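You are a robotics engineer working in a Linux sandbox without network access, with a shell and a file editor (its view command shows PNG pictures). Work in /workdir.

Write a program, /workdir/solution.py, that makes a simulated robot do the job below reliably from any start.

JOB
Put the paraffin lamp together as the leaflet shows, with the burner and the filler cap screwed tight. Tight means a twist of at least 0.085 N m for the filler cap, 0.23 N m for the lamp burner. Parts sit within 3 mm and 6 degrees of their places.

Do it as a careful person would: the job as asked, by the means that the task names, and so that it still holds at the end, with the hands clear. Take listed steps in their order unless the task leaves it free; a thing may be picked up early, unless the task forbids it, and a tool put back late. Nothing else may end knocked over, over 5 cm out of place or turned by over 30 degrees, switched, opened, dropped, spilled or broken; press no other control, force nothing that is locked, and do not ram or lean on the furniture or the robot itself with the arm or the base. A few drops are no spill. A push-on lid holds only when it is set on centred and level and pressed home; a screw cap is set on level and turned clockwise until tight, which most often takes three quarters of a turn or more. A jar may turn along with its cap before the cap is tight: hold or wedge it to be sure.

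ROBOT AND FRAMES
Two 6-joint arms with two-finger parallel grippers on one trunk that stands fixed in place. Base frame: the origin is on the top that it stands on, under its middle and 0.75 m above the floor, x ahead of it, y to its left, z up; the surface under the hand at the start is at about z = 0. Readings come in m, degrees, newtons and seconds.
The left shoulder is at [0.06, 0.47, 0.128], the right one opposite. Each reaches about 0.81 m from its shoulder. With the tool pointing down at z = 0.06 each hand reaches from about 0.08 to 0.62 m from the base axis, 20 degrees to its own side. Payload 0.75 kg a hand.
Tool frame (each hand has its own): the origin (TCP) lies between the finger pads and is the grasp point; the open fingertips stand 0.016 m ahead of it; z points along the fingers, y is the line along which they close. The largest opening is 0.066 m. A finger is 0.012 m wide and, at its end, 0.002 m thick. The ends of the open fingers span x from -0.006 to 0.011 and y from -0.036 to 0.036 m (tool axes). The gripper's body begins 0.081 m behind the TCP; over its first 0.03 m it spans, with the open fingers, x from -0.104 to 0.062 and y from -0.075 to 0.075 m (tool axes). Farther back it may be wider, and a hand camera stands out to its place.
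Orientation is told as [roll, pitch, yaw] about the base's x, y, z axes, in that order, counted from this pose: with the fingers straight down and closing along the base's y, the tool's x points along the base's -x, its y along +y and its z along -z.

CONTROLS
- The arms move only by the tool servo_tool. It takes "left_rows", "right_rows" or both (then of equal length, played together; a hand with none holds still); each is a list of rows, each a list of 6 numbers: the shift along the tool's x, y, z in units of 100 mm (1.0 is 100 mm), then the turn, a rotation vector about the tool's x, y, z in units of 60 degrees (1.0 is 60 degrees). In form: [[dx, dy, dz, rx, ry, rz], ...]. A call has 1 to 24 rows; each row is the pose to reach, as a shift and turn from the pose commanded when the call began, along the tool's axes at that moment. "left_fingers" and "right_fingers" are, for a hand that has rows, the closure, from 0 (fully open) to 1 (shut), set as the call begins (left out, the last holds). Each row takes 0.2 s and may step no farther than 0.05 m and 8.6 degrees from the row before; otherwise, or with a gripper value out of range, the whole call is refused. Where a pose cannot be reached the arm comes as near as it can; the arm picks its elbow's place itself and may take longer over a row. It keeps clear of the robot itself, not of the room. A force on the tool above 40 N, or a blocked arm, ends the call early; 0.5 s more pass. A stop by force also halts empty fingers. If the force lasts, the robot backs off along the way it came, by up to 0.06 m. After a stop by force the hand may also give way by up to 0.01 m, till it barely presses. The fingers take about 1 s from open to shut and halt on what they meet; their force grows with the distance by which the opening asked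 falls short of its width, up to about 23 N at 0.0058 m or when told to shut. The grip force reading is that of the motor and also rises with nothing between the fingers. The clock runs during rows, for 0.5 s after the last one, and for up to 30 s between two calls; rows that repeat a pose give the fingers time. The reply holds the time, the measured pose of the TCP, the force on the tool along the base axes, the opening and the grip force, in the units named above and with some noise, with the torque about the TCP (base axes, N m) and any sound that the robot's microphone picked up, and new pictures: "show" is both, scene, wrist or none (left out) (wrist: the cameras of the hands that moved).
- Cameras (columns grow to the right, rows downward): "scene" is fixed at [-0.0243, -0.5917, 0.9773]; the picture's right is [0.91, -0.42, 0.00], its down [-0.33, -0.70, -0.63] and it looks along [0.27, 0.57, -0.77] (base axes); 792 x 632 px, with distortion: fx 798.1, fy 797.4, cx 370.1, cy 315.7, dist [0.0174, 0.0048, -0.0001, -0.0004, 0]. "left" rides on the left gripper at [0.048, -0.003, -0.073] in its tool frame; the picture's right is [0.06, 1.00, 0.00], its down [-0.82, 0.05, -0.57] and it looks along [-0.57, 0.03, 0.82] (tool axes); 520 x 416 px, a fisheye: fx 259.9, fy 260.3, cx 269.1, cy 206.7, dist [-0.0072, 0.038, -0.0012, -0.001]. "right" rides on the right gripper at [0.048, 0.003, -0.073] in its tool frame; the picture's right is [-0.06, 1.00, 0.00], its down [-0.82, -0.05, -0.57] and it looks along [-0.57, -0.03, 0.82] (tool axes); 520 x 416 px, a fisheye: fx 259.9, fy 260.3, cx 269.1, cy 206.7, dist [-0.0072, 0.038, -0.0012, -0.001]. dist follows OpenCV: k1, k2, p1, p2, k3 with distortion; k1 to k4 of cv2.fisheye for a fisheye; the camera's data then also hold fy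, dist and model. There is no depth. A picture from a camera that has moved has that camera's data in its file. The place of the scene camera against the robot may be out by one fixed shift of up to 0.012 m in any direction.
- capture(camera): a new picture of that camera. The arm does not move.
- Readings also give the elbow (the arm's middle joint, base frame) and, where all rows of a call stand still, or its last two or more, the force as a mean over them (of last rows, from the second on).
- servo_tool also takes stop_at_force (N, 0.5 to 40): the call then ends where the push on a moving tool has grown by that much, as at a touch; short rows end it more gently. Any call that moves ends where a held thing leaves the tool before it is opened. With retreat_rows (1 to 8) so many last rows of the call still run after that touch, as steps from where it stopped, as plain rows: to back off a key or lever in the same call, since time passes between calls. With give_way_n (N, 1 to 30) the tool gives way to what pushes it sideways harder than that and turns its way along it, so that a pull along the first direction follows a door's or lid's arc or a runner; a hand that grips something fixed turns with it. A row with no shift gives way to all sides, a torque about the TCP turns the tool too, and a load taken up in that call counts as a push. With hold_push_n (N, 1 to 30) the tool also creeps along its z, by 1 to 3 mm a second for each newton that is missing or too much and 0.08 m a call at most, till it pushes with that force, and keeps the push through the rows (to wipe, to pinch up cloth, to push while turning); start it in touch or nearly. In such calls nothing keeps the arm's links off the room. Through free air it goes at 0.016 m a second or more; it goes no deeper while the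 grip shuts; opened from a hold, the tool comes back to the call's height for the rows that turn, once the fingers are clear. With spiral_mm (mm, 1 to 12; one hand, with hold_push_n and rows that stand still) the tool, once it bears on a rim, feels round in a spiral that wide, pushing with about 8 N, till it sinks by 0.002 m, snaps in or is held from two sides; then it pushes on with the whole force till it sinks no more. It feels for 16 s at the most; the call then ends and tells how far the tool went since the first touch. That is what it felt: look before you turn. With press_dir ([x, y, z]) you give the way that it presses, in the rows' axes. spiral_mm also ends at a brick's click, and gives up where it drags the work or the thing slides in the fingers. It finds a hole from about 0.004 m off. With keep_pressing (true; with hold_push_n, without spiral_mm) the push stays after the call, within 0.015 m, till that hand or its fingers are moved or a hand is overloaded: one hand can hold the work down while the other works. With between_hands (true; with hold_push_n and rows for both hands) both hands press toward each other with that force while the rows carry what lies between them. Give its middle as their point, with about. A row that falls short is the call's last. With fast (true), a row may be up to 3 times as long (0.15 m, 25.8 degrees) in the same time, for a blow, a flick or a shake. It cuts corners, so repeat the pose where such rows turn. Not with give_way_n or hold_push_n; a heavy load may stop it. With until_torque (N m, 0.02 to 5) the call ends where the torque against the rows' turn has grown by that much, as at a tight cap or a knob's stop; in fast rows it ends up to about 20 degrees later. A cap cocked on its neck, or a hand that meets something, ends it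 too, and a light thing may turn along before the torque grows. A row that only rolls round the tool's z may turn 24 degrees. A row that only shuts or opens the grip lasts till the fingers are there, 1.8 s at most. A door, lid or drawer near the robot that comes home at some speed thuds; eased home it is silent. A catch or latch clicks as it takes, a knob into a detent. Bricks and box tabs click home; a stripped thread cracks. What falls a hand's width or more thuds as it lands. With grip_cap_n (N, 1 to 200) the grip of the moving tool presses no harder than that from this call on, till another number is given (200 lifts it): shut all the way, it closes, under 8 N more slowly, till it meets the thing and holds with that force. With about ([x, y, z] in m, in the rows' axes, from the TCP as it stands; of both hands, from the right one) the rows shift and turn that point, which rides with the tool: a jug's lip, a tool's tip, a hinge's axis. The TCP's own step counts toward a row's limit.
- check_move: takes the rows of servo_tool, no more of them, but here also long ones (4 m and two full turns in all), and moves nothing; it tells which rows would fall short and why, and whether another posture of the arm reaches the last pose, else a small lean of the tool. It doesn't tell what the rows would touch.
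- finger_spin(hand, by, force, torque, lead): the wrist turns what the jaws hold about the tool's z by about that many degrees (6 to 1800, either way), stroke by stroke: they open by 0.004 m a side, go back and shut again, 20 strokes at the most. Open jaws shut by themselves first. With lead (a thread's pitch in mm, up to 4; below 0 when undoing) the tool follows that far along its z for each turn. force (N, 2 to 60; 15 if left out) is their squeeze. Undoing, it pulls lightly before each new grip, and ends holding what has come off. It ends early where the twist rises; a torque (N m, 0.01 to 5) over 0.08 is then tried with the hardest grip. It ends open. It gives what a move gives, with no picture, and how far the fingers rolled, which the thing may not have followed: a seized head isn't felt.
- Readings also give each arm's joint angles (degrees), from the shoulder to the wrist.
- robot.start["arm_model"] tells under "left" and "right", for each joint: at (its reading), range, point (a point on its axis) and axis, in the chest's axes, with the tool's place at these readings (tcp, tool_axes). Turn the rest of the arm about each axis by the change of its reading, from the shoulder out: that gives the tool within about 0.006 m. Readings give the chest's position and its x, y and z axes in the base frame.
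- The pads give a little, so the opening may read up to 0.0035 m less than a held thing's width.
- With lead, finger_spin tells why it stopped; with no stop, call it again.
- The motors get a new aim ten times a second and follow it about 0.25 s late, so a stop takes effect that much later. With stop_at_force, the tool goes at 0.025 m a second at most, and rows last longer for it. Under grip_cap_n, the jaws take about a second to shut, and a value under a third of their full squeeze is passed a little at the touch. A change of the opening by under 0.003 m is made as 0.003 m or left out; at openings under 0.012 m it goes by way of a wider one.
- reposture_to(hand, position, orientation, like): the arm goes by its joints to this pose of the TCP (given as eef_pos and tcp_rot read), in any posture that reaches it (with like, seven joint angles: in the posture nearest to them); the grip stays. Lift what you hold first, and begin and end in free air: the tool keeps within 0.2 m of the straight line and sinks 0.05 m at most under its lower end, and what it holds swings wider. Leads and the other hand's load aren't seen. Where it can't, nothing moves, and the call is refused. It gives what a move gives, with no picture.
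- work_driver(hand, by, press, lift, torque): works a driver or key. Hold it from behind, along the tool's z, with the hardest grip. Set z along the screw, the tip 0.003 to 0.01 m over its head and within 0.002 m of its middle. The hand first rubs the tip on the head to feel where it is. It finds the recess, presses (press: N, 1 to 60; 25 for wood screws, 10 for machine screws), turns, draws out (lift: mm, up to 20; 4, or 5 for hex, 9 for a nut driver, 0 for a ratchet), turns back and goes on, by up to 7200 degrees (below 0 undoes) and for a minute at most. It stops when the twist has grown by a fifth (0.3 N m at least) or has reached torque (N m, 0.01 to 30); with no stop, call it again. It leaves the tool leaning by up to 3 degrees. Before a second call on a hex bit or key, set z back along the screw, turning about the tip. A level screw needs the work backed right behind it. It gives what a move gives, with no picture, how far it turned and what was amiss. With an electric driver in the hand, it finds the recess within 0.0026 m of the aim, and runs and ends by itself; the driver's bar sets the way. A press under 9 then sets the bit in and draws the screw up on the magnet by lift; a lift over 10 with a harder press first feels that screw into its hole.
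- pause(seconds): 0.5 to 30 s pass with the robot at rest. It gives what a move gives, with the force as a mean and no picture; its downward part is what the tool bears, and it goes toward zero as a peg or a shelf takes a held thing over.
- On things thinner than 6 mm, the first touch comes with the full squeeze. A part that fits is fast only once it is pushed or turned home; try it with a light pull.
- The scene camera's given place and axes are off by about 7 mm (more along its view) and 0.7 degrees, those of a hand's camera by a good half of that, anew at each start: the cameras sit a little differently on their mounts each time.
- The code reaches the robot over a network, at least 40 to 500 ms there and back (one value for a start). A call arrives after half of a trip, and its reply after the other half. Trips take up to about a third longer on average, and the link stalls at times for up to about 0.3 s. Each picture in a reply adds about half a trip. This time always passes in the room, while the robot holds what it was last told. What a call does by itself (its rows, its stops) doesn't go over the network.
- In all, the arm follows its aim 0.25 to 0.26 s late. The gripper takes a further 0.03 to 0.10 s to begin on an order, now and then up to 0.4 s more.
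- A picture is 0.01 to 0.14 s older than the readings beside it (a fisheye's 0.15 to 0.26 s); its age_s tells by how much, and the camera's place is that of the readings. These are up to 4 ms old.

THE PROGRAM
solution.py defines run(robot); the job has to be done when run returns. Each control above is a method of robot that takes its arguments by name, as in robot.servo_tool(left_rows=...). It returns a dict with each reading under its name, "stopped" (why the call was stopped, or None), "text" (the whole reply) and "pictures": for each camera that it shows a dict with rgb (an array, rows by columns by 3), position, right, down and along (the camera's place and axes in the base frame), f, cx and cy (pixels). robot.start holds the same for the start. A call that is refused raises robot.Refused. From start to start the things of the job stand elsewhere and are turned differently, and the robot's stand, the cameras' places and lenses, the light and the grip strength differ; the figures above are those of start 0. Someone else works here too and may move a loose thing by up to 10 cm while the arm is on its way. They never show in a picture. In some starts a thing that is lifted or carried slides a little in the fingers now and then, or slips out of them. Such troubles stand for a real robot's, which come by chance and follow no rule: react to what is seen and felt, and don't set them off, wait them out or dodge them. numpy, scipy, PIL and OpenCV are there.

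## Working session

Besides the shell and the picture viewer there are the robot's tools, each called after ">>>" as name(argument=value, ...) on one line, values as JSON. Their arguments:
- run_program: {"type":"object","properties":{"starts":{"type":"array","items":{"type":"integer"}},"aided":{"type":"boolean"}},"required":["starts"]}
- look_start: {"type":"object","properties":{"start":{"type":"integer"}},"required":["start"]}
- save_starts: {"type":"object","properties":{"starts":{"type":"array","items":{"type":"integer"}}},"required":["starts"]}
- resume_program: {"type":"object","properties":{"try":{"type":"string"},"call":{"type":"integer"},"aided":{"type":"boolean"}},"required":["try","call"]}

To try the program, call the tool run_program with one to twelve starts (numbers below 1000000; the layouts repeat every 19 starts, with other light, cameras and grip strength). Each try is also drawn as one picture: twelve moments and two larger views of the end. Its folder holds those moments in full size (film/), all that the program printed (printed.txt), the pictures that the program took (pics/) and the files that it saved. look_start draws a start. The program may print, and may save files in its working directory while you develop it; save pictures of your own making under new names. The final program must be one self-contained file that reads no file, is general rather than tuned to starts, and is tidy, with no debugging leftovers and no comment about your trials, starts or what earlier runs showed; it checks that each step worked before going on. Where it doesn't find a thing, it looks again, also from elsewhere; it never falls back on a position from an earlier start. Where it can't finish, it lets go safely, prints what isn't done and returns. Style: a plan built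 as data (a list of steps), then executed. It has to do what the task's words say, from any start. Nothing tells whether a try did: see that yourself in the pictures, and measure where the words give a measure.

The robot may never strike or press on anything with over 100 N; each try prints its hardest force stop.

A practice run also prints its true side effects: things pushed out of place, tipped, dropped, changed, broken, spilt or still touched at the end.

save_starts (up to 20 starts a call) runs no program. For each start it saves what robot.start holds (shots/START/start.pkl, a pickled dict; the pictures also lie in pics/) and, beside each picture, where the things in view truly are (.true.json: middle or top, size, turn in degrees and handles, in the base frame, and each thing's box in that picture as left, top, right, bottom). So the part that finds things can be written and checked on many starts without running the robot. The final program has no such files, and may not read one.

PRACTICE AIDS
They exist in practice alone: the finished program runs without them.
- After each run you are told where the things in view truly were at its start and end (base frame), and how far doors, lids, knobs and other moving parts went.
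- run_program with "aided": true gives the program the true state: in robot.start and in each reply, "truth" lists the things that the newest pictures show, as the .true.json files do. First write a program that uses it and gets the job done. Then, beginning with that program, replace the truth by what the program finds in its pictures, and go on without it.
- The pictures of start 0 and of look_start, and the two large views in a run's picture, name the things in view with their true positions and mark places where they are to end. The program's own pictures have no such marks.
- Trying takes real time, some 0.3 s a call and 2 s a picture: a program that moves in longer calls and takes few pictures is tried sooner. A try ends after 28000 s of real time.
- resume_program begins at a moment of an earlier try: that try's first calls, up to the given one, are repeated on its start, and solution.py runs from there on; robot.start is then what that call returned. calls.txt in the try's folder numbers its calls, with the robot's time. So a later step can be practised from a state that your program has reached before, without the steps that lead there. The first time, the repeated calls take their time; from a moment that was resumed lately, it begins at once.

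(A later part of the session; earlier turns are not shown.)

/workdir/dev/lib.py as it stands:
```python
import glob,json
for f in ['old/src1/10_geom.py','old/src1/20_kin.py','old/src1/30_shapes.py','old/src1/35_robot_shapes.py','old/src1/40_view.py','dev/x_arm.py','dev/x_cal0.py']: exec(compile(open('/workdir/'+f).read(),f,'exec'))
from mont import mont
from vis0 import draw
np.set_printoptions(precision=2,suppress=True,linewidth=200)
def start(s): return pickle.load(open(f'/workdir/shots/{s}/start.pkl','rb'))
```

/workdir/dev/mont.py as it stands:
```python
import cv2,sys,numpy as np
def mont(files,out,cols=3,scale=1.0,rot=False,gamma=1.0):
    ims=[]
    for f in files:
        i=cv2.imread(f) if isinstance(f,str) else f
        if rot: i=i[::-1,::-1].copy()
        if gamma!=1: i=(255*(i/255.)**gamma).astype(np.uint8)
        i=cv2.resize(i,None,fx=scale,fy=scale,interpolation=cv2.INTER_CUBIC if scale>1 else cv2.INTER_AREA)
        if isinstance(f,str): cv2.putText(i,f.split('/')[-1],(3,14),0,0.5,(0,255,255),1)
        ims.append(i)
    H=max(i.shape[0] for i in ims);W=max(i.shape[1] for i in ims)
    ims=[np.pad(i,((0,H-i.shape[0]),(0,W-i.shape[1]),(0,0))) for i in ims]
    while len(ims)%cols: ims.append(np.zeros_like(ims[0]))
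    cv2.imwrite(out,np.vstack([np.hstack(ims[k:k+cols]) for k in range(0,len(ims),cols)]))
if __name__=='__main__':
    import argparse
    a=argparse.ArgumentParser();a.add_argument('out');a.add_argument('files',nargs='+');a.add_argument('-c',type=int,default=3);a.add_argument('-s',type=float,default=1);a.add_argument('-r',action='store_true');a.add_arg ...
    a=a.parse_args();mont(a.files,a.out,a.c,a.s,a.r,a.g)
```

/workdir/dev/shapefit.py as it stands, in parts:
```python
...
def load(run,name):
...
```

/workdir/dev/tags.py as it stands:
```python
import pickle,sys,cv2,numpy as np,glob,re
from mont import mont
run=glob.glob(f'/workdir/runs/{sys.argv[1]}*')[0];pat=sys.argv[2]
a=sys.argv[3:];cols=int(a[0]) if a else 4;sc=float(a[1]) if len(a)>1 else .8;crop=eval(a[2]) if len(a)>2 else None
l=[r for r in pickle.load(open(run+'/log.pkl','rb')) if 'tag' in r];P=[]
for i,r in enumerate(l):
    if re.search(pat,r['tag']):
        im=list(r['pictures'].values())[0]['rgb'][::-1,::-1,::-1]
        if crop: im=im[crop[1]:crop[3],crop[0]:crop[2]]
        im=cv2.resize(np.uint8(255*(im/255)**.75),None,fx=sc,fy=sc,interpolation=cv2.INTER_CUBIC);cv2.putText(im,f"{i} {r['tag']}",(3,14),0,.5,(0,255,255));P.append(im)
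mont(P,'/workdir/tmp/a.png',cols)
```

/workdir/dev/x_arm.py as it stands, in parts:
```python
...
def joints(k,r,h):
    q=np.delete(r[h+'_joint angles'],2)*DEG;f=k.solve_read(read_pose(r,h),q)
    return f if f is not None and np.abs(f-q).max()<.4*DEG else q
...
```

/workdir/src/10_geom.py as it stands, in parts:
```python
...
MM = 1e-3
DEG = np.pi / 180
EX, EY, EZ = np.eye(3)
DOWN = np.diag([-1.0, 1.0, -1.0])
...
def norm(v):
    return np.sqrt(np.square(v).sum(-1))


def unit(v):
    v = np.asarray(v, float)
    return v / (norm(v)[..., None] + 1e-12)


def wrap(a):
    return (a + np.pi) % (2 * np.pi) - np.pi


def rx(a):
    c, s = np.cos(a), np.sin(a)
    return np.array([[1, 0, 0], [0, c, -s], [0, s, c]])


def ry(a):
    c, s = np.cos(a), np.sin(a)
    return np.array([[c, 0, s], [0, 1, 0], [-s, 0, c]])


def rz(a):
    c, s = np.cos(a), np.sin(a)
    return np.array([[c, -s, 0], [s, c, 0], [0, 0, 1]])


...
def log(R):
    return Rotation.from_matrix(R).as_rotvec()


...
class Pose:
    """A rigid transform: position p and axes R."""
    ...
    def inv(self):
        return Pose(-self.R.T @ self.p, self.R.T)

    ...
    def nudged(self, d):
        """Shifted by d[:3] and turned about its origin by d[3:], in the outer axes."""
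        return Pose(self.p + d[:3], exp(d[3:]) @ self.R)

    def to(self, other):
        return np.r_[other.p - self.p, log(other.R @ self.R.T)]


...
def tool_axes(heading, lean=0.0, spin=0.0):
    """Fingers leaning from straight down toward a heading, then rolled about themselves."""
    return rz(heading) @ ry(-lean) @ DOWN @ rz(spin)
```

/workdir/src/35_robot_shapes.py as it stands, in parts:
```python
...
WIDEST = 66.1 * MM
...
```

View /workdir/start0/pics/000_scene.png

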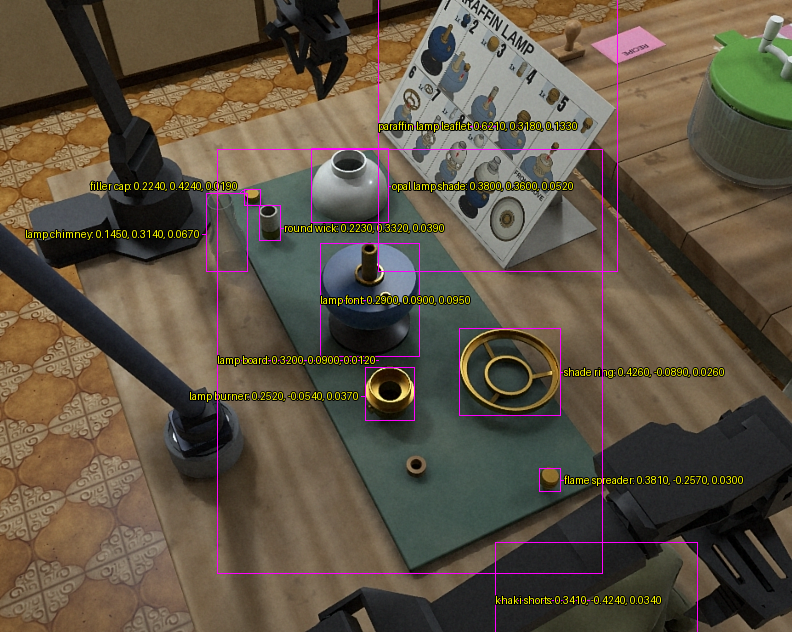

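```bash
cd /workdir; ls runs; python3 - <<'E'
import pickle,glob
for d in sorted(glob.glob('runs/*')):
    try: l=pickle.load(open(d+'/log.pkl','rb'))
    except Exception as e: print(d,'none'); continue
    t=[r.get('tag') for r in l if isinstance(r,dict) and 'tag' in r]
    print(d,len(l),len(t),t[:40])
E
cat dev/shapefit.py | head -90
```

```text
002_start1
003_start0
004_start0
005_start0
006_start0
007_start0
008_start0
009_start0
010_start0
011_start0
012_start0
013_start0
014_start0
015_start0
016_start0
runs/002_start1 none
runs/003_start0 19 0 []
runs/004_start0 342 0 []
runs/005_start0 235 55 ['empty', 'empty', 'empty', 'empty', 'empty', 'own0', 'own0.2', 'own0.4', 'own0.6', 'own0.8', 'own1', 'shut', 'filler cap above', 'filler cap around', 'filler cap gripped', 'filler cap shown', 'filler cap shown', 'filler cap shown', 'filler cap own', 'round wick above', 'round wick around', 'round wick gripped', 'round wick shown', 'round wick shown', 'round wick shown', 'round wick own', 'lamp chimney above', 'lamp chimney around', 'lamp chimney gripped', 'lamp chimney shown', 'lamp chimney shown', 'lamp chimney shown', 'lamp chimney own', 'opal lamp shade above', 'opal lamp shade around', 'opal lamp shade gripped', 'opal lamp shade shown', 'opal lamp shade shown', 'opal lamp shade own', 'flame spreader above']
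runs/006_start0 38 10 ['neck', 'over', 'own over', 'dz0', 'dz-2', 'dz-4', 'dz-6', 'dz-8', 'dz-10', 'dz-12']
runs/007_start0 35 10 ['neck', 'over', 'own over', 'dz0', 'dz-2', 'dz-4', 'dz-6', 'dz-8', 'dz-10', 'dz-12']
runs/008_start0 8 3 ['spin', 'spin', 'spin']
runs/009_start0 72 7 ['spin', 'spin', 'spin', 'spin', 'spin', 'spin', 'spin']
runs/010_start0 52 5 ['spin', 'spin', 'spin', 'spin', 'spin']
runs/011_start0 73 14 ['spin', 'spin', 'over', 'own over', 'dz-3', 'dz-10', 'dz-20', 'dz-30', 'dz-40', 'dz-48', 'dz-52', 'dz-56', 'dz-60', 'dz-64']
runs/012_start0 64 12 ['relay', 'over', 'own over', 'dz-5', 'dz-15', 'dz-25', 'dz-35', 'dz-43', 'dz-48', 'dz-52', 'dz-56', 'dz-60']
runs/013_start0 25 6 ['spin', 'spin', 'spin', 'spin', 'spin', 'spin']
runs/014_start0 97 28 ['spin', 'spin', 'spin', 'spin', 'spin', 'spin', 'spin', 'spin', 'spin', 'spin', 'spin', 'spin', 'spin', 'spin', 'spin', 'spin', 'spin', 'spin', 'spin', 'spin', 'spin', 'spin', 'spin', 'spin', 'spin', 'spin', 'spin', 'spin']
runs/015_start0 58 13 ['around', 'lifted', 'spreader over', 'spreader own', 'spreader dz-3', 'spreader dz-10', 'spreader dz-18', 'spreader dz-22', 'spreader dz-25', 'spreader done', 'around', 'lifted', 'ring high']
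runs/016_start0 107 32 ['ring high', 'ring over', 'ring own', 'ring dz-3', 'ring dz-8', 'ring dz-13', 'ring dz-16', 'ring dz-19', 'ring done', 'around', 'lifted', 'chimney over', 'chimney own', 'chimney dz-8', 'chimney dz-18', 'chimney dz-25', 'chimney dz-32', 'chimney dz-37', 'chimney dz-40', 'chimney done', 'around', 'lifted', 'opal over', 'opal own', 'opal dz-20', 'opal dz-50', 'opal dz-80', 'opal dz-100', 'opal dz-110', 'opal dz-116', 'opal dz-120', 'opal done']
from lib import *
import sys
def sh_cap(r,ri,d,ch): return [(0,d),(ri,d),(ri,0),(r,0),(r,14-ch),(r-ch,14),(0,14)]
def sh_wick(rc,zc,r,ri,ri0): return [(ri,53),(ri,zc),(ri0,0),(rc,0),(rc,zc),(r,zc+.3),(r,53),(ri,53),(ri,zc)]
def sh_spreader(rs,zs,r,tip): return [(0,0),(rs-tip,0),(rs,tip*1.5),(rs,zs),(r,zs),(r,35),(0,35)]
def sh_burner(ri,d,rb,rs,zs,rm,zf,rf,zt,rg,rgi,zg,rb2): return [(rb,zg),(rb2,d),(ri,d),(ri,0),(rs,0),(rs,zs),(rm,zs+.5),(rm,zf),(rf,zf),(rf,zt),(rg,zt),(rg,50),(rgi,50),(rgi,zg),(rb,zg),(rb2,d)]
def sh_hub(ri,ro,h): return [(ri,h),(ri,0),(ro,0),(ro,h),(ri,h),(ri,0)]
def sh_rim(ri,z0,ro,rw,zl): return [(ri,zl),(ri,z0),(ro,z0),(ro,28),(rw,28),(rw,zl),(ri,zl),(ri,z0)]
def sh_chim(r0,r1,r2,r3,r4,r5,r6,r7,r8): return [(r0-2,134),(r0-2,0),(r0,0),(r0,14),(r1,24),(r2,34),(r3,44),(r4,54),(r5,64),(r6,76),(r7,90),(r8,105),(r8,134),(r8-2,134),(r8-2,100)][2:-1]
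def sh_chim(r0,r1,r2,r3,r4,r5,r6,r7,r8,t):
    o=[(r0,0),(r0,14),(r1,24),(r2,34),(r3,44),(r4,54),(r5,64),(r6,76),(r7,90),(r8,105),(r8,134)];return [(r0-t,0)]+o+[(r8-t,134),(r8-t,133)]
def sh_shade(r0,r1,r2,r3,r4,r5,zn,rn,rni,t): return [(rni,80),(rni,zn-3),(r3-t,42),(r0-t,10),(r0-t,0),(r0,0),(r1,14),(r2,28),(r3,42),(r4,54),(r5,62),(rn,zn),(rn,80),(rni,80),(rni,zn-3)]
M={'filler cap':([(sh_cap,[12.2,8.6,11,.7])],()),'round wick':([(sh_wick,[14.8,22,14.3,11.5,12])],()),'flame spreader':([(sh_spreader,[5,21,11.6,1.2])],()),
 'lamp burner':([(sh_burner,[21,8,15.5,25,10,24,34,34,37,28.5,26,38,16])],()),'ring':([(sh_hub,[29.5,34,10]),(sh_rim,[61,17,70,67,20])],()),
 'lamp chimney':([(sh_chim,[24.5,25.5,27.5,28,27,24.5,21.5,19.8,19.5,2])],()),'opal lamp shade':([(sh_shade,[65,64,61,55,46,38,68,29.2,25.5,3.5])],())}
K={h:make_kin(start(0),h) for h in ('left','right')}
for h in K: K[h].errors=np.array(CAL0[h])
def load(run,name):
    V=[];inhand=None;last=None
    for r in pickle.load(open(glob.glob(f'runs/{run}*')[0]+'/log.pkl','rb')):
        if 'tag' not in r or not r['tag'].startswith(name): continue
        h=list(r['pictures'])[0];v=View(r['pictures'][h]);v.pose=K[h].camera(r['shot'][h][0])[0];v.tag=r['tag']
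        for a in K: v.screens+=hand_solids(K[a].tool(r['shot'][a][0]),r['shot'][a][1])[:4 if a==h else 8]
        t=[t for t in r['truth'] if name in t['name']][0];H=t['size'][2];v.held='shown' in v.tag or 'own' in v.tag
        if not v.held: v.part=Pose(t['centre'][:2]+[round(t['foot_top_z'][0],3)]);holder=h;inhand=K[h].tool(r['shot'][h][0]).inv()*v.part
        else:
            T=K[holder].tool(r['shot'][holder][0])*inhand;print(v.tag,'tilt truth',t['tilt'],'kin',angle(T.z,EZ)/DEG,(np.array(t['centre'])-T([0,0,H/2]))/MM)
            d=(t['tilt']*DEG-angle(T.z,EZ));T.R=exp(unit(np.cross(EZ,T.z))*d)@T.R;v.part=Pose(np.array(t['centre'])-T.z*H/2,T.R)
        v.part0=v.part;v.H=H;V.append(v)
    return V
def fit(name,V,show=None,sc=3,half=70):
    fs,marks=M[name];par=[np.array(p,float) for f,p in fs];par0=np.concatenate(par);n=len(par0);clear='chimney' in name
    def meas(v,reach):
        L=[Lathe(f(*p),clear=clear) for (f,_),p in zip(fs,par)];out=[]
        for i,l in enumerate(L):
            o=v.part.local(v.pose.p);X,T=l.edges(o,norm(o-[0,0,v.H/2])/260*2);W=l.where
            class B: pass
            bs=[]
            for j,m in enumerate(L):
                if j!=i: b=B();b.solid=m;b.pose=v.part;bs.append(b)
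            s=v.sees(v.part(X),bs)
            if s.any():
                E=Edges(v,v.part(X[s]),T[s]@v.part.R.T,reach);E.W=W[s];E.loc=X[s];E.i=i;out.append(E)
        return out
    G=np.stack(np.meshgrid(*[np.arange(-3,3.1,.5)*MM]*3),-1).reshape(-1,3)
    for v in V:
        s=sum(E.merit(G@E.slope.T,1.) for E in meas(v,14));v.part=v.part.shifted(G[np.argmax(s-norm(G)/MM*(s.max()*.01))])
    for it,sig in enumerate([3,3,2,2,2,2,1.5,1.5,1.5,1.5,1,1,1,1,1,.8,.8]):
        N=6*len(V)+n;H=np.zeros((N,N));b=np.zeros(N);res=[]
        for k,v in enumerate(V):
            piv=v.part([0,0,v.H/2])
            for E in meas(v,7):
                e,w=E.nearest(sig,.008 if clear else .02);J=np.zeros((len(e),6+n));J[:,:6]=E.jacobian(piv);f=fs[E.i][0];p=par[E.i];base=6+sum(len(x) for x in par[:E.i])
                g=E.slope@v.part.R;rad=(g*unit(E.loc*[1,1,0])).sum(1)
                for j in range(len(p)):
                    dP=(np.array(f(*(p+np.eye(len(p))[j])))-np.array(f(*p)))*MM;ii=np.arange(len(dP))
                    J[:,base+j]=rad*np.interp(E.W,ii,dP[:,0])+g[:,2]*np.interp(E.W,ii,dP[:,1])
                idx=np.r_[6*k:6*k+6,N-n:N];H[np.ix_(idx,idx)]+=J.T@(J*w[:,None]);b[idx]+=J.T@(w*e);res+=list(e[w>.3])
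            pr=np.diag(np.r_[[(.8*MM)**-2]*3,[(3*DEG)**-2]*3] if v.held else np.r_[[(.6*MM)**-2]*3,[(.2*DEG)**-2]*3]);s=slice(6*k,6*k+6)
            c=Pose([0,0,v.H/2]);H[s,s]+=pr;b[s]+=pr@(v.part*c).to(v.part0*c)
        H[-n:,-n:]+=np.eye(n)/(.01 if it<2 else .5)**2
        d=np.linalg.solve(H,b);x=np.concatenate(par)+d[-n:];par=np.split(x,np.cumsum([len(p) for p in par])[:-1])
        for k,v in enumerate(V): c=Pose([0,0,v.H/2]);v.part=(v.part*c).nudged(d[6*k:6*k+6])*c.inv()
    print(name,len(res),np.std(res),[(f.__code__.co_varnames[:len(p)],p) for (f,_),p in zip(fs,par)])
    P=[]
    for v in V:
        im=cv2.resize(np.uint8(255*(v.rgb[...,::-1]/255)**.7),None,fx=sc,fy=sc,interpolation=cv2.INTER_CUBIC)
        for E in meas(v,2): draw(im,E.uv,(0,0,255),sc,.6)
        x,y=np.clip(v.project(v.part([0,0,v.H/2]))-half,0,v.size-2*half).astype(int)*sc;P.append(im[y:y+2*half*sc,x:x+2*half*sc][::-1,::-1])
    return P
if __name__=='__main__':
    P=[]
    for nm,half,sc,sel in (('filler cap',45,4,[2,3,4,5]),('round wick',60,3,[2,3,4,5]),('flame spreader',45,4,[2,3,4]),('lamp burner',90,2,[0,3,4]),('ring',90,2,[0,1])):
        p=fit(nm,load('005',nm),sc=sc,half=half);P+=[p[i] for i in sel]
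    mont(P,'tmp/a.png',4)
    P=[]
    for nm,half,sc,sel in (('lamp chimney',110,2,[0,3,4,5]),('opal lamp shade',110,2,[0,2,3,4])):
        p=fit(nm,load('005',nm),sc=sc,half=half);P+=[p[i] for i in sel]
    mont(P,'tmp/b.png',4)
```

```bash
cd /workdir/dev; python3 tags.py 005 'above|empty' 4 0.8; ls ../runs/003_start0/pics ../runs/004_start0/pics | head -60; python3 -c "
import pickle
l=pickle.load(open('../runs/003_start0/log.pkl','rb'))
for r in l: print(type(r), list(r['pictures']) if isinstance(r,dict) else [type(x) for x in r])
"
```

```text
../runs/003_start0/pics:
000_left.json
000_left.png
000_right.json
000_right.png
000_scene.json
000_scene.png
001_left.json
001_left.png
002_left.json
002_left.png
003_left.json
003_left.png
005_left.json
005_left.png
006_left.json
006_left.png
007_left.json
007_left.png
009_left.json
009_left.png
010_left.json
010_left.png
011_left.json
011_left.png
011_scene.json
011_scene.png
012_left.json
012_left.png
013_left.json
013_left.png
014_left.json
014_left.png
016_left.json
016_left.png
017_left.json
017_left.png
018_left.json
018_left.png
020_left.json
020_left.png
021_right.json
021_right.png
023_right.json
023_right.png
024_right.json
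024_right.png
024_scene.json
024_scene.png

../runs/004_start0/pics:
000_left.json
000_left.png
000_right.json
000_right.png
000_scene.json
000_scene.png
330_left.json
330_left.png
331_left.json
<class 'dict'> ['left']
<class 'dict'> ['left']
<class 'dict'> ['left']
<class 'dict'> ['left']
<class 'dict'> ['left']
<class 'dict'> ['left']
<class 'dict'> ['left']
<class 'dict'> ['left']
<class 'dict'> ['scene', 'left']
<class 'dict'> ['left']
<class 'dict'> ['left']
<class 'dict'> ['left']
<class 'dict'> ['left']
<class 'dict'> ['left']
<class 'dict'> ['left']
<class 'dict'> ['left']
<class 'dict'> ['right']
<class 'dict'> ['right']
<class 'dict'> ['scene', 'right']
```

View /workdir/tmp/a.png

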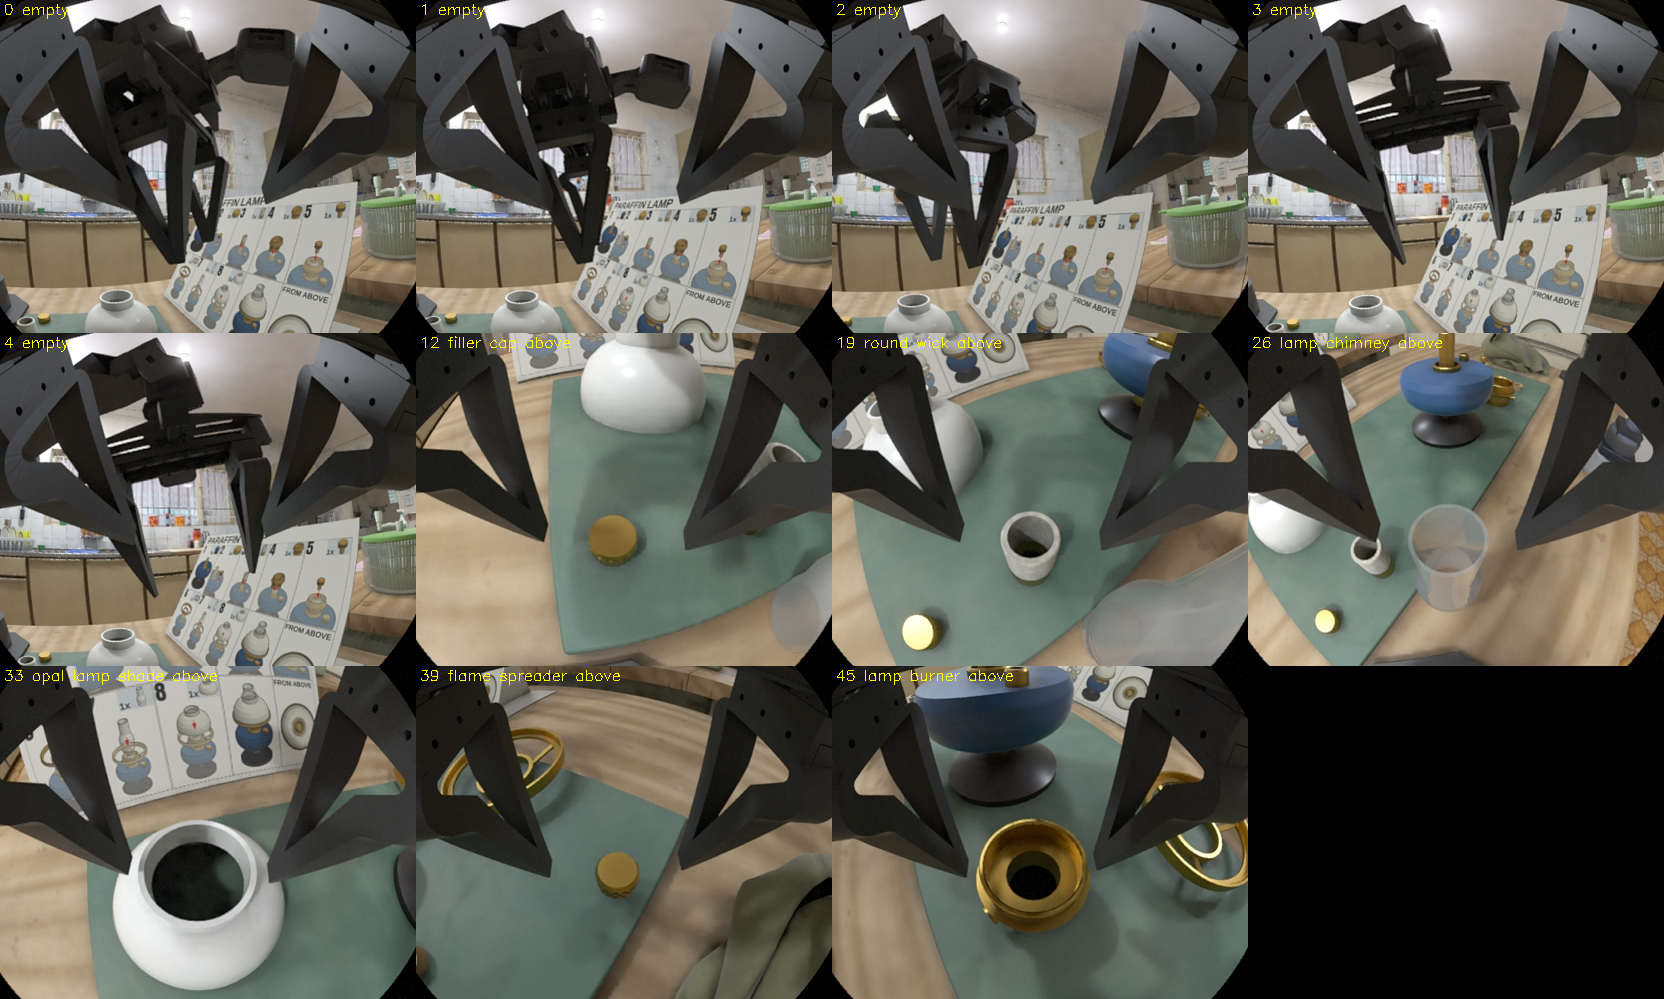

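```bash
cd /workdir; cat > src/20_kin.py <<'E'


# ---------------------------------------------------------------- arm kinematics

UPPER_ARM = np.array([0.05955, 0.0, 0.3])
FOREARM, HAND = 0.3, 0.1997
LOW = np.array([-170, -98, 32, -168, -99, -170]) * DEG
HIGH = np.array([170, 64, 172, 168, 121, 170]) * DEG


class Kinematics:
    """One arm as it is read, and as it truly stands once its errors are estimated.

    The state holds the errors: 6 joint offsets, the base's shift (3) and tilt (2), 4 sags
    under gravity, 4 link lengths, and a shift (3) and turn (3) of the tool that hold only
    near the present posture.
    """

    SPREAD = np.r_[np.array([1.5, 1.2, 1.2, 2, 2, 3.5]) * DEG, 6 * MM, 6 * MM, 3 * MM, 0.3 * DEG, 0.3 * DEG,
                   np.array([0.08, 0.12, 0.4, 0.4]) * DEG, [0.7 * MM] * 4, [0.6 * MM] * 3, [0.15 * DEG] * 3]
    PASSING = slice(19, 25)

    def __init__(self, shoulder, signs):
        self.shoulder, self.signs = shoulder, signs
        self.state, self.q = np.zeros(len(self.SPREAD)), np.zeros(6)

    def nudge(self, step):
        self.state = self.state + step

    def chain(self, q, e=np.zeros(len(SPREAD))):
        """The tool's pose, and a point on and the direction of each joint's axis."""
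        q = q * self.signs
        A = rx(e[9]) @ ry(e[10]) @ rz(q[0])
        B = A @ ry(q[1])
        C = B @ ry(q[2])
        D = C @ rz(q[3])
        E = D @ ry(q[4])
        base = self.shoulder + e[6:9]
        elbow = base + B @ (UPPER_ARM + [e[15], 0, e[16]])
        wrist = elbow + C[:, 2] * (FOREARM + e[17])
        axes = np.array([A[:, 2], B[:, 1], C[:, 1], D[:, 2], E[:, 1], E[:, 2]])
        return (Pose(wrist + E[:, 2] * (HAND + e[18]), E @ rz(q[5])),
                np.array([base, base, elbow, wrist, wrist, wrist]), axes * self.signs[:, None])

    def read(self, q):
        return self.chain(q)[0]

    def gravity(self, q):
        """Rough torque of the arm's weight on each joint."""
        tool, at, axes = self.chain(q)
        torque = np.zeros(6)
        for mass, centre, last in ((0.8, (at[1] + at[2]) / 2, 2), (0.75, (at[2] + at[3]) / 2, 3),
                                   (1.0, (at[3] + tool.p) / 2, 6)):
            arm = centre - at[:last]
            torque[:last] += 9.81 * mass * (arm[:, 0] * axes[:last, 1] - arm[:, 1] * axes[:last, 0])
        return torque

    def true_chain(self, q):
        e = self.state
        tool, at, axes = self.chain(q + e[:6] + np.r_[0, e[11:15], 0] * self.gravity(q), e)
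        return tool.nudged(e[self.PASSING]), at, axes

    def tool(self, q):
        return self.true_chain(q)[0]

    @property
    def pose(self):
        return self.tool(self.q)

    def motion(self):
        """The tool's true pose, and how it shifts and turns with each error."""
        tool, at, axes = self.true_chain(self.q)
        J = np.zeros((6, len(self.state)))
        J[:3, :6], J[3:, :6] = np.cross(axes, tool.p - at).T, axes.T
        J[:3, 6:9] = np.eye(3)
        J[:3, 9:11], J[3:, 9:11] = np.cross([EX, EY], tool.p - at[0]).T, np.eye(3)[:, :2]
        J[:, 11:15] = J[:, 1:5] * self.gravity(self.q)[1:5]
        link = rz(self.q[0] * self.signs[0]) @ ry(self.q[1])
        J[:3, 15:19] = np.c_[link[:, 0], link[:, 2], unit(at[3] - at[2]), tool.z]
        J[:, self.PASSING] = np.eye(6)
        return tool, {self: J}

    def solve_read(self, pose, near):
        """Joint readings at which the tool reads as this pose, or None."""
        w = pose.p - pose.z * HAND - self.shoulder
        reach, upper = np.hypot(w[0], w[1]), norm(UPPER_ARM)
        c = (w @ w - upper ** 2 - FOREARM ** 2) / (2 * upper * FOREARM)
        if abs(c) >= 1:
            return None
        bend, crank = np.arccos(c), np.arctan2(UPPER_ARM[0], UPPER_ARM[2])
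        q0 = np.arctan2(w[1], w[0])
        q1 = np.arctan2(reach, w[2]) - crank - np.arctan2(FOREARM * np.sin(bend), upper + FOREARM * c)
        M = (rz(q0) @ ry(q1 + bend + crank)).T @ pose.R
        q3, q4, q5 = (np.arctan2(M[1, 2], M[0, 2]), np.arccos(np.clip(M[2, 2], -1, 1)),
                      np.arctan2(M[2, 1], -M[2, 0]))
        both = np.array([[q0, q1, bend + crank, q3, q4, q5],
                         [q0, q1, bend + crank, wrap(q3 + np.pi), -q4, wrap(q5 + np.pi)]]) * self.signs
        return both[np.argmin(np.abs(both - near)[:, 3:5] @ [1, 0.5])]

    def solve(self, pose, near=np.zeros(6), slack=0.0):
        """Joint readings that truly put the tool at this pose, or None beyond the limits."""
        q = self.solve_read(pose, near)
        for _ in range(4):
            if q is None:
                return None
            tool = self.tool(q)
            if norm(tool.p - pose.p) + 0.1 * np.abs(tool.R - pose.R).max() < 0.05 * MM:
                break
            q = self.solve_read(pose * tool.inv() * self.read(q), q)
        if q is None or np.any(q < LOW - slack) or np.any(q > HIGH + slack):
            return None
        return q
E
cat > src/60_arm.py <<'E'


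# ---------------------------------------------------------------- moving an arm

class Trouble(Exception):
    """A step did not go as planned."""


class Arm(Kinematics):
    """An arm with its readings; its moves make up for the sag and friction of the joints."""

    STIFFNESS = np.array([2.5, 4, 5.5, 1.2, 2, 0.25]) / DEG

    def __init__(self, robot, side, listener):
        self.robot, self.side, self.listener = robot, side, listener
        model = robot.start["arm_model"][side]
        signs = np.array([-1, 1, 1, -1, 1, -1.0]) if model["axis"][0][2] < 0 else np.ones(6)
        super().__init__(np.array(model["point"][1]) + robot.start["chest position"], signs)
        self.take(robot.start)
        self.camera = Body("camera", [], self.reading.inv() * camera_pose(robot.start["pictures"][side]), self)
        self.aim, self.way, self.learned = self.q, np.zeros(6), np.zeros((2, 6))
        self.held = None

    def take(self, reply):
        self.reply, self.opening = reply, reply[self.side + "_opening"]
        self.reading = Pose(reply[self.side + "_eef_pos"],
                            Rotation.from_euler("xyz", reply[self.side + "_tcp_rot"], degrees=True).as_matrix() @ DOWN)
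        coarse = np.delete(reply[self.side + "_joint angles"], 2) * DEG
        fine = self.solve_read(self.reading, coarse)
        self.q = fine if fine is not None and np.abs(fine - coarse).max() < 0.4 * DEG else coarse

    def sync(self):
        """Command the pose that the arm has, so that the command is known."""
        here = self.q
        self.listener(self.robot.reposture_to(
            hand=self.side, position=list(self.reply[self.side + "_eef_pos"]),
            orientation=list(self.reply[self.side + "_tcp_rot"]), like=list(self.reply[self.side + "_joint angles"])))
        self.aim, self.way = here, np.zeros(6)

    def send(self, aims, width=None, **options):
        """Command these joint angles, one row each."""
        if width is not None:
            options[self.side + "_fingers"] = float(np.clip(1 - width / WIDEST, 0, 1))
        for part in np.array_split(aims, (len(aims) + 23) // 24):
            start = self.read(self.aim).inv()
            steps = [start * self.read(aim) for aim in part]
            rows = [np.r_[step.p * 10, log(step.R) / DEG / 60].tolist() for step in steps]
            reply = self.robot.servo_tool(**{self.side + "_rows": rows}, **options)
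            self.listener(reply)
            self.aim = part[-1]
            if reply["stopped"] or "out of reach" in reply["text"]:
                self.sync()
                raise Trouble(f"the {self.side} arm stopped: {reply['stopped'] or 'out of reach'}")

    def lead(self, q, way):
        """How far the command must lie beyond q for joints that move this way."""
        load = self.gravity(q)
        sag = np.array([0, 0.15 + 0.13 * load[1], 0.4, 0, 0.6 * load[4], 0]) * DEG
        drag = np.array([0.16, 0.25 + 0.1 * abs(load[1]), 0.45, 0.12, 0.22, 0.17]) * DEG
        return way * drag - sag + self.learned[0] + way * self.learned[1]

    def follow(self, path, pace=1.0, learn=True, **options):
        """Go through these joint readings; pace 1 is about 0.13 m/s."""
        stations = [self.q]
        for q in path:
            span = np.abs(q - stations[-1])
            size = max(span @ [0.6, 0.6, 0.45, 0.15, 0.2, 0] / (32 * MM), norm(span) / (5 * DEG))
            stations += list(np.linspace(stations[-1], q, int(size / pace) + 2)[1:])
        if pace > 0.3:
            stations[-1:] = [stations[-1] + (stations[-2] - stations[-1]) * left for left in (0.4, 0.1, 0)]
        aims, last = [], self.q
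        for q in stations[1:]:
            moves = np.abs(q - last) > 0.03 * DEG
            self.way, last = np.where(moves, np.sign(q - last), self.way), np.where(moves, q, last)
            aims.append(q + self.lead(q, self.way))
        self.send(aims + aims[-1:], **options)
        if learn:
            miss = np.clip(path[-1] - self.q, -0.5 * DEG, 0.5 * DEG)
            self.learned += [0.35 * miss, 0.3 * miss * self.way]

    def line(self, start, goal, near):
        """Joint readings along a straight way of the tool, or None."""
        way, path = start.to(goal), [near]
        for part in np.linspace(0, 1, int(max(norm(way[:3]) / (15 * MM), norm(way[3:]) / (4 * DEG))) + 2)[1:]:
            path.append(self.solve(start.nudged(way * part), path[-1], slack=2 * DEG))
            if path[-1] is None or np.abs(path[-1] - path[-2]).max() > 30 * DEG:
                return None
        return path[1:]

    def glide(self, goal, pace=0.3, **options):
        path = self.line(self.pose, goal, self.q)
        if path is None:
            raise Trouble(f"the {self.side} arm can't go straight on")
        self.follow(path, pace, **options)

    def settle(self, goal, within=0.5 * MM):
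        for _ in range(4):
            miss = self.pose.to(goal)
            if norm(miss[:3]) < within and norm(miss[3:]) < 0.5 * DEG:
                return
            self.glide(goal)

    def open(self, width):
        self.send([self.aim] * 4, width)

    def shut(self, force):
        self.send([self.aim] * 7, 0, grip_cap_n=force)

    def press(self, force):
        """Bear straight down from where the tool rests."""
        tool, at, axes = self.chain(self.q)
        torque = np.cross(axes, tool.p - at) @ (-force * EZ)
        self.way = np.r_[np.clip(torque[:5] / 0.5, -1, 1), self.way[5]]
        aim = np.r_[(self.q + self.lead(self.q, self.way) + torque / self.STIFFNESS)[:5], self.aim[5]]
        self.send([*np.linspace(self.aim, aim, 5)[1:], aim])
E
cat > src/45_body.py <<'E'


class Body:
    """Some solids whose state is their pose on a parent: an arm, another body or the room."""

    def __init__(self, name, solids, state=None, parent=None):
        self.name, self.solids, self.state, self.parent = name, solids, state, parent

    def nudge(self, step):
        self.state = self.state.nudged(step)

    @property
    def pose(self):
        return self.parent.pose * self.state if self.parent else self.state


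def camera_pose(picture):
    u, _, v = np.linalg.svd(np.array([picture["right"], picture["down"], picture["along"]]).T)
    return Pose(picture["position"], u @ v)
E
cat > dev/y_survey.py <<'E'
import pickle
SURVEY=[(0.15,0.24,0.29,0,0),(0.29,0.21,0.30,0,0),(0.44,0.19,0.31,0,18)]
PARK=(0.26,0.50,0.31,0,0)
def post(arm,x,y,z,h,l):
    s=1 if arm.side=='left' else -1
    return arm.solve(Pose([x,s*y,z],tool_axes(s*h*DEG,l*DEG)))
def run(robot):
    LOG=[];arms=[]
    def hear(r):
        for a in arms: a.take(r)
    arms+=[Arm(robot,s,hear) for s in ('left','right')]
    for a in arms: a.sync()
    for a in arms: a.follow([post(a,*PARK)])
    LOG.append(robot.capture(camera='scene'))
    for a in arms:
        for s in SURVEY:
            q=post(a,*s);a.follow([q]);print(a.side,np.round((a.q-q)/DEG,2));LOG.append(robot.capture(camera=a.side))
        a.follow([post(a,*PARK)])
    pickle.dump([robot.start]+LOG,open('log.pkl','wb'))
E
cat > dev/t20.py <<'E'
import pickle
for f in ['src/10_geom.py','src/20_kin.py','src/30_shapes.py','src/35_robot_shapes.py','src/45_body.py','src/60_arm.py','dev/y_survey.py']: exec(open(f).read())
class R: start=pickle.load(open('shots/0/start.pkl','rb'))
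print(R.start.keys())
for s in ('left','right'):
    a=Arm(R,s,None)
    for p in SURVEY+[PARK]:
        q=post(a,*p);print(None if q is None else np.round(q/DEG))
E
python3 dev/t20.py
```

```text
dict_keys(['stopped', 'text', 'clock', 'left_eef_pos', 'left_tcp_rot', 'left_ft_force', 'left_moment', 'left_opening', 'left_gripper_force', 'left_joint angles', 'left_elbow', 'right_eef_pos', 'right_tcp_rot', 'right_ft_force', 'right_moment', 'right_opening', 'right_gripper_force', 'right_joint angles', 'right_elbow', 'chest position', 'chest axes', 'pictures', 'arm_model'])
[ 69. -20.  99.  -0. 101.  69.]
[ 48.  -1.  77.  -0. 104.  48.]
[ 41.  16.  54. -12.  96.  39.]
[ -9. -27. 100.  -0. 107.  -9.]
[ 69. -20.  99.   0. 101.  69.]
[ 49.  -1.  77.   0. 104.  49.]
[ 41.  16.  54. -12.  96.  39.]
[ -8. -27. 100.   0. 107.  -8.]
```

```bash
cd /workdir; sed -i 's/+ robot.start\["chest position"\], signs/+ np.round(robot.start["chest position"], 3), signs/' src/60_arm.py
cat src/10_geom.py src/20_kin.py src/30_shapes.py src/35_robot_shapes.py src/45_body.py src/60_arm.py dev/y_survey.py > solution.py
```

```text
(no output)
```

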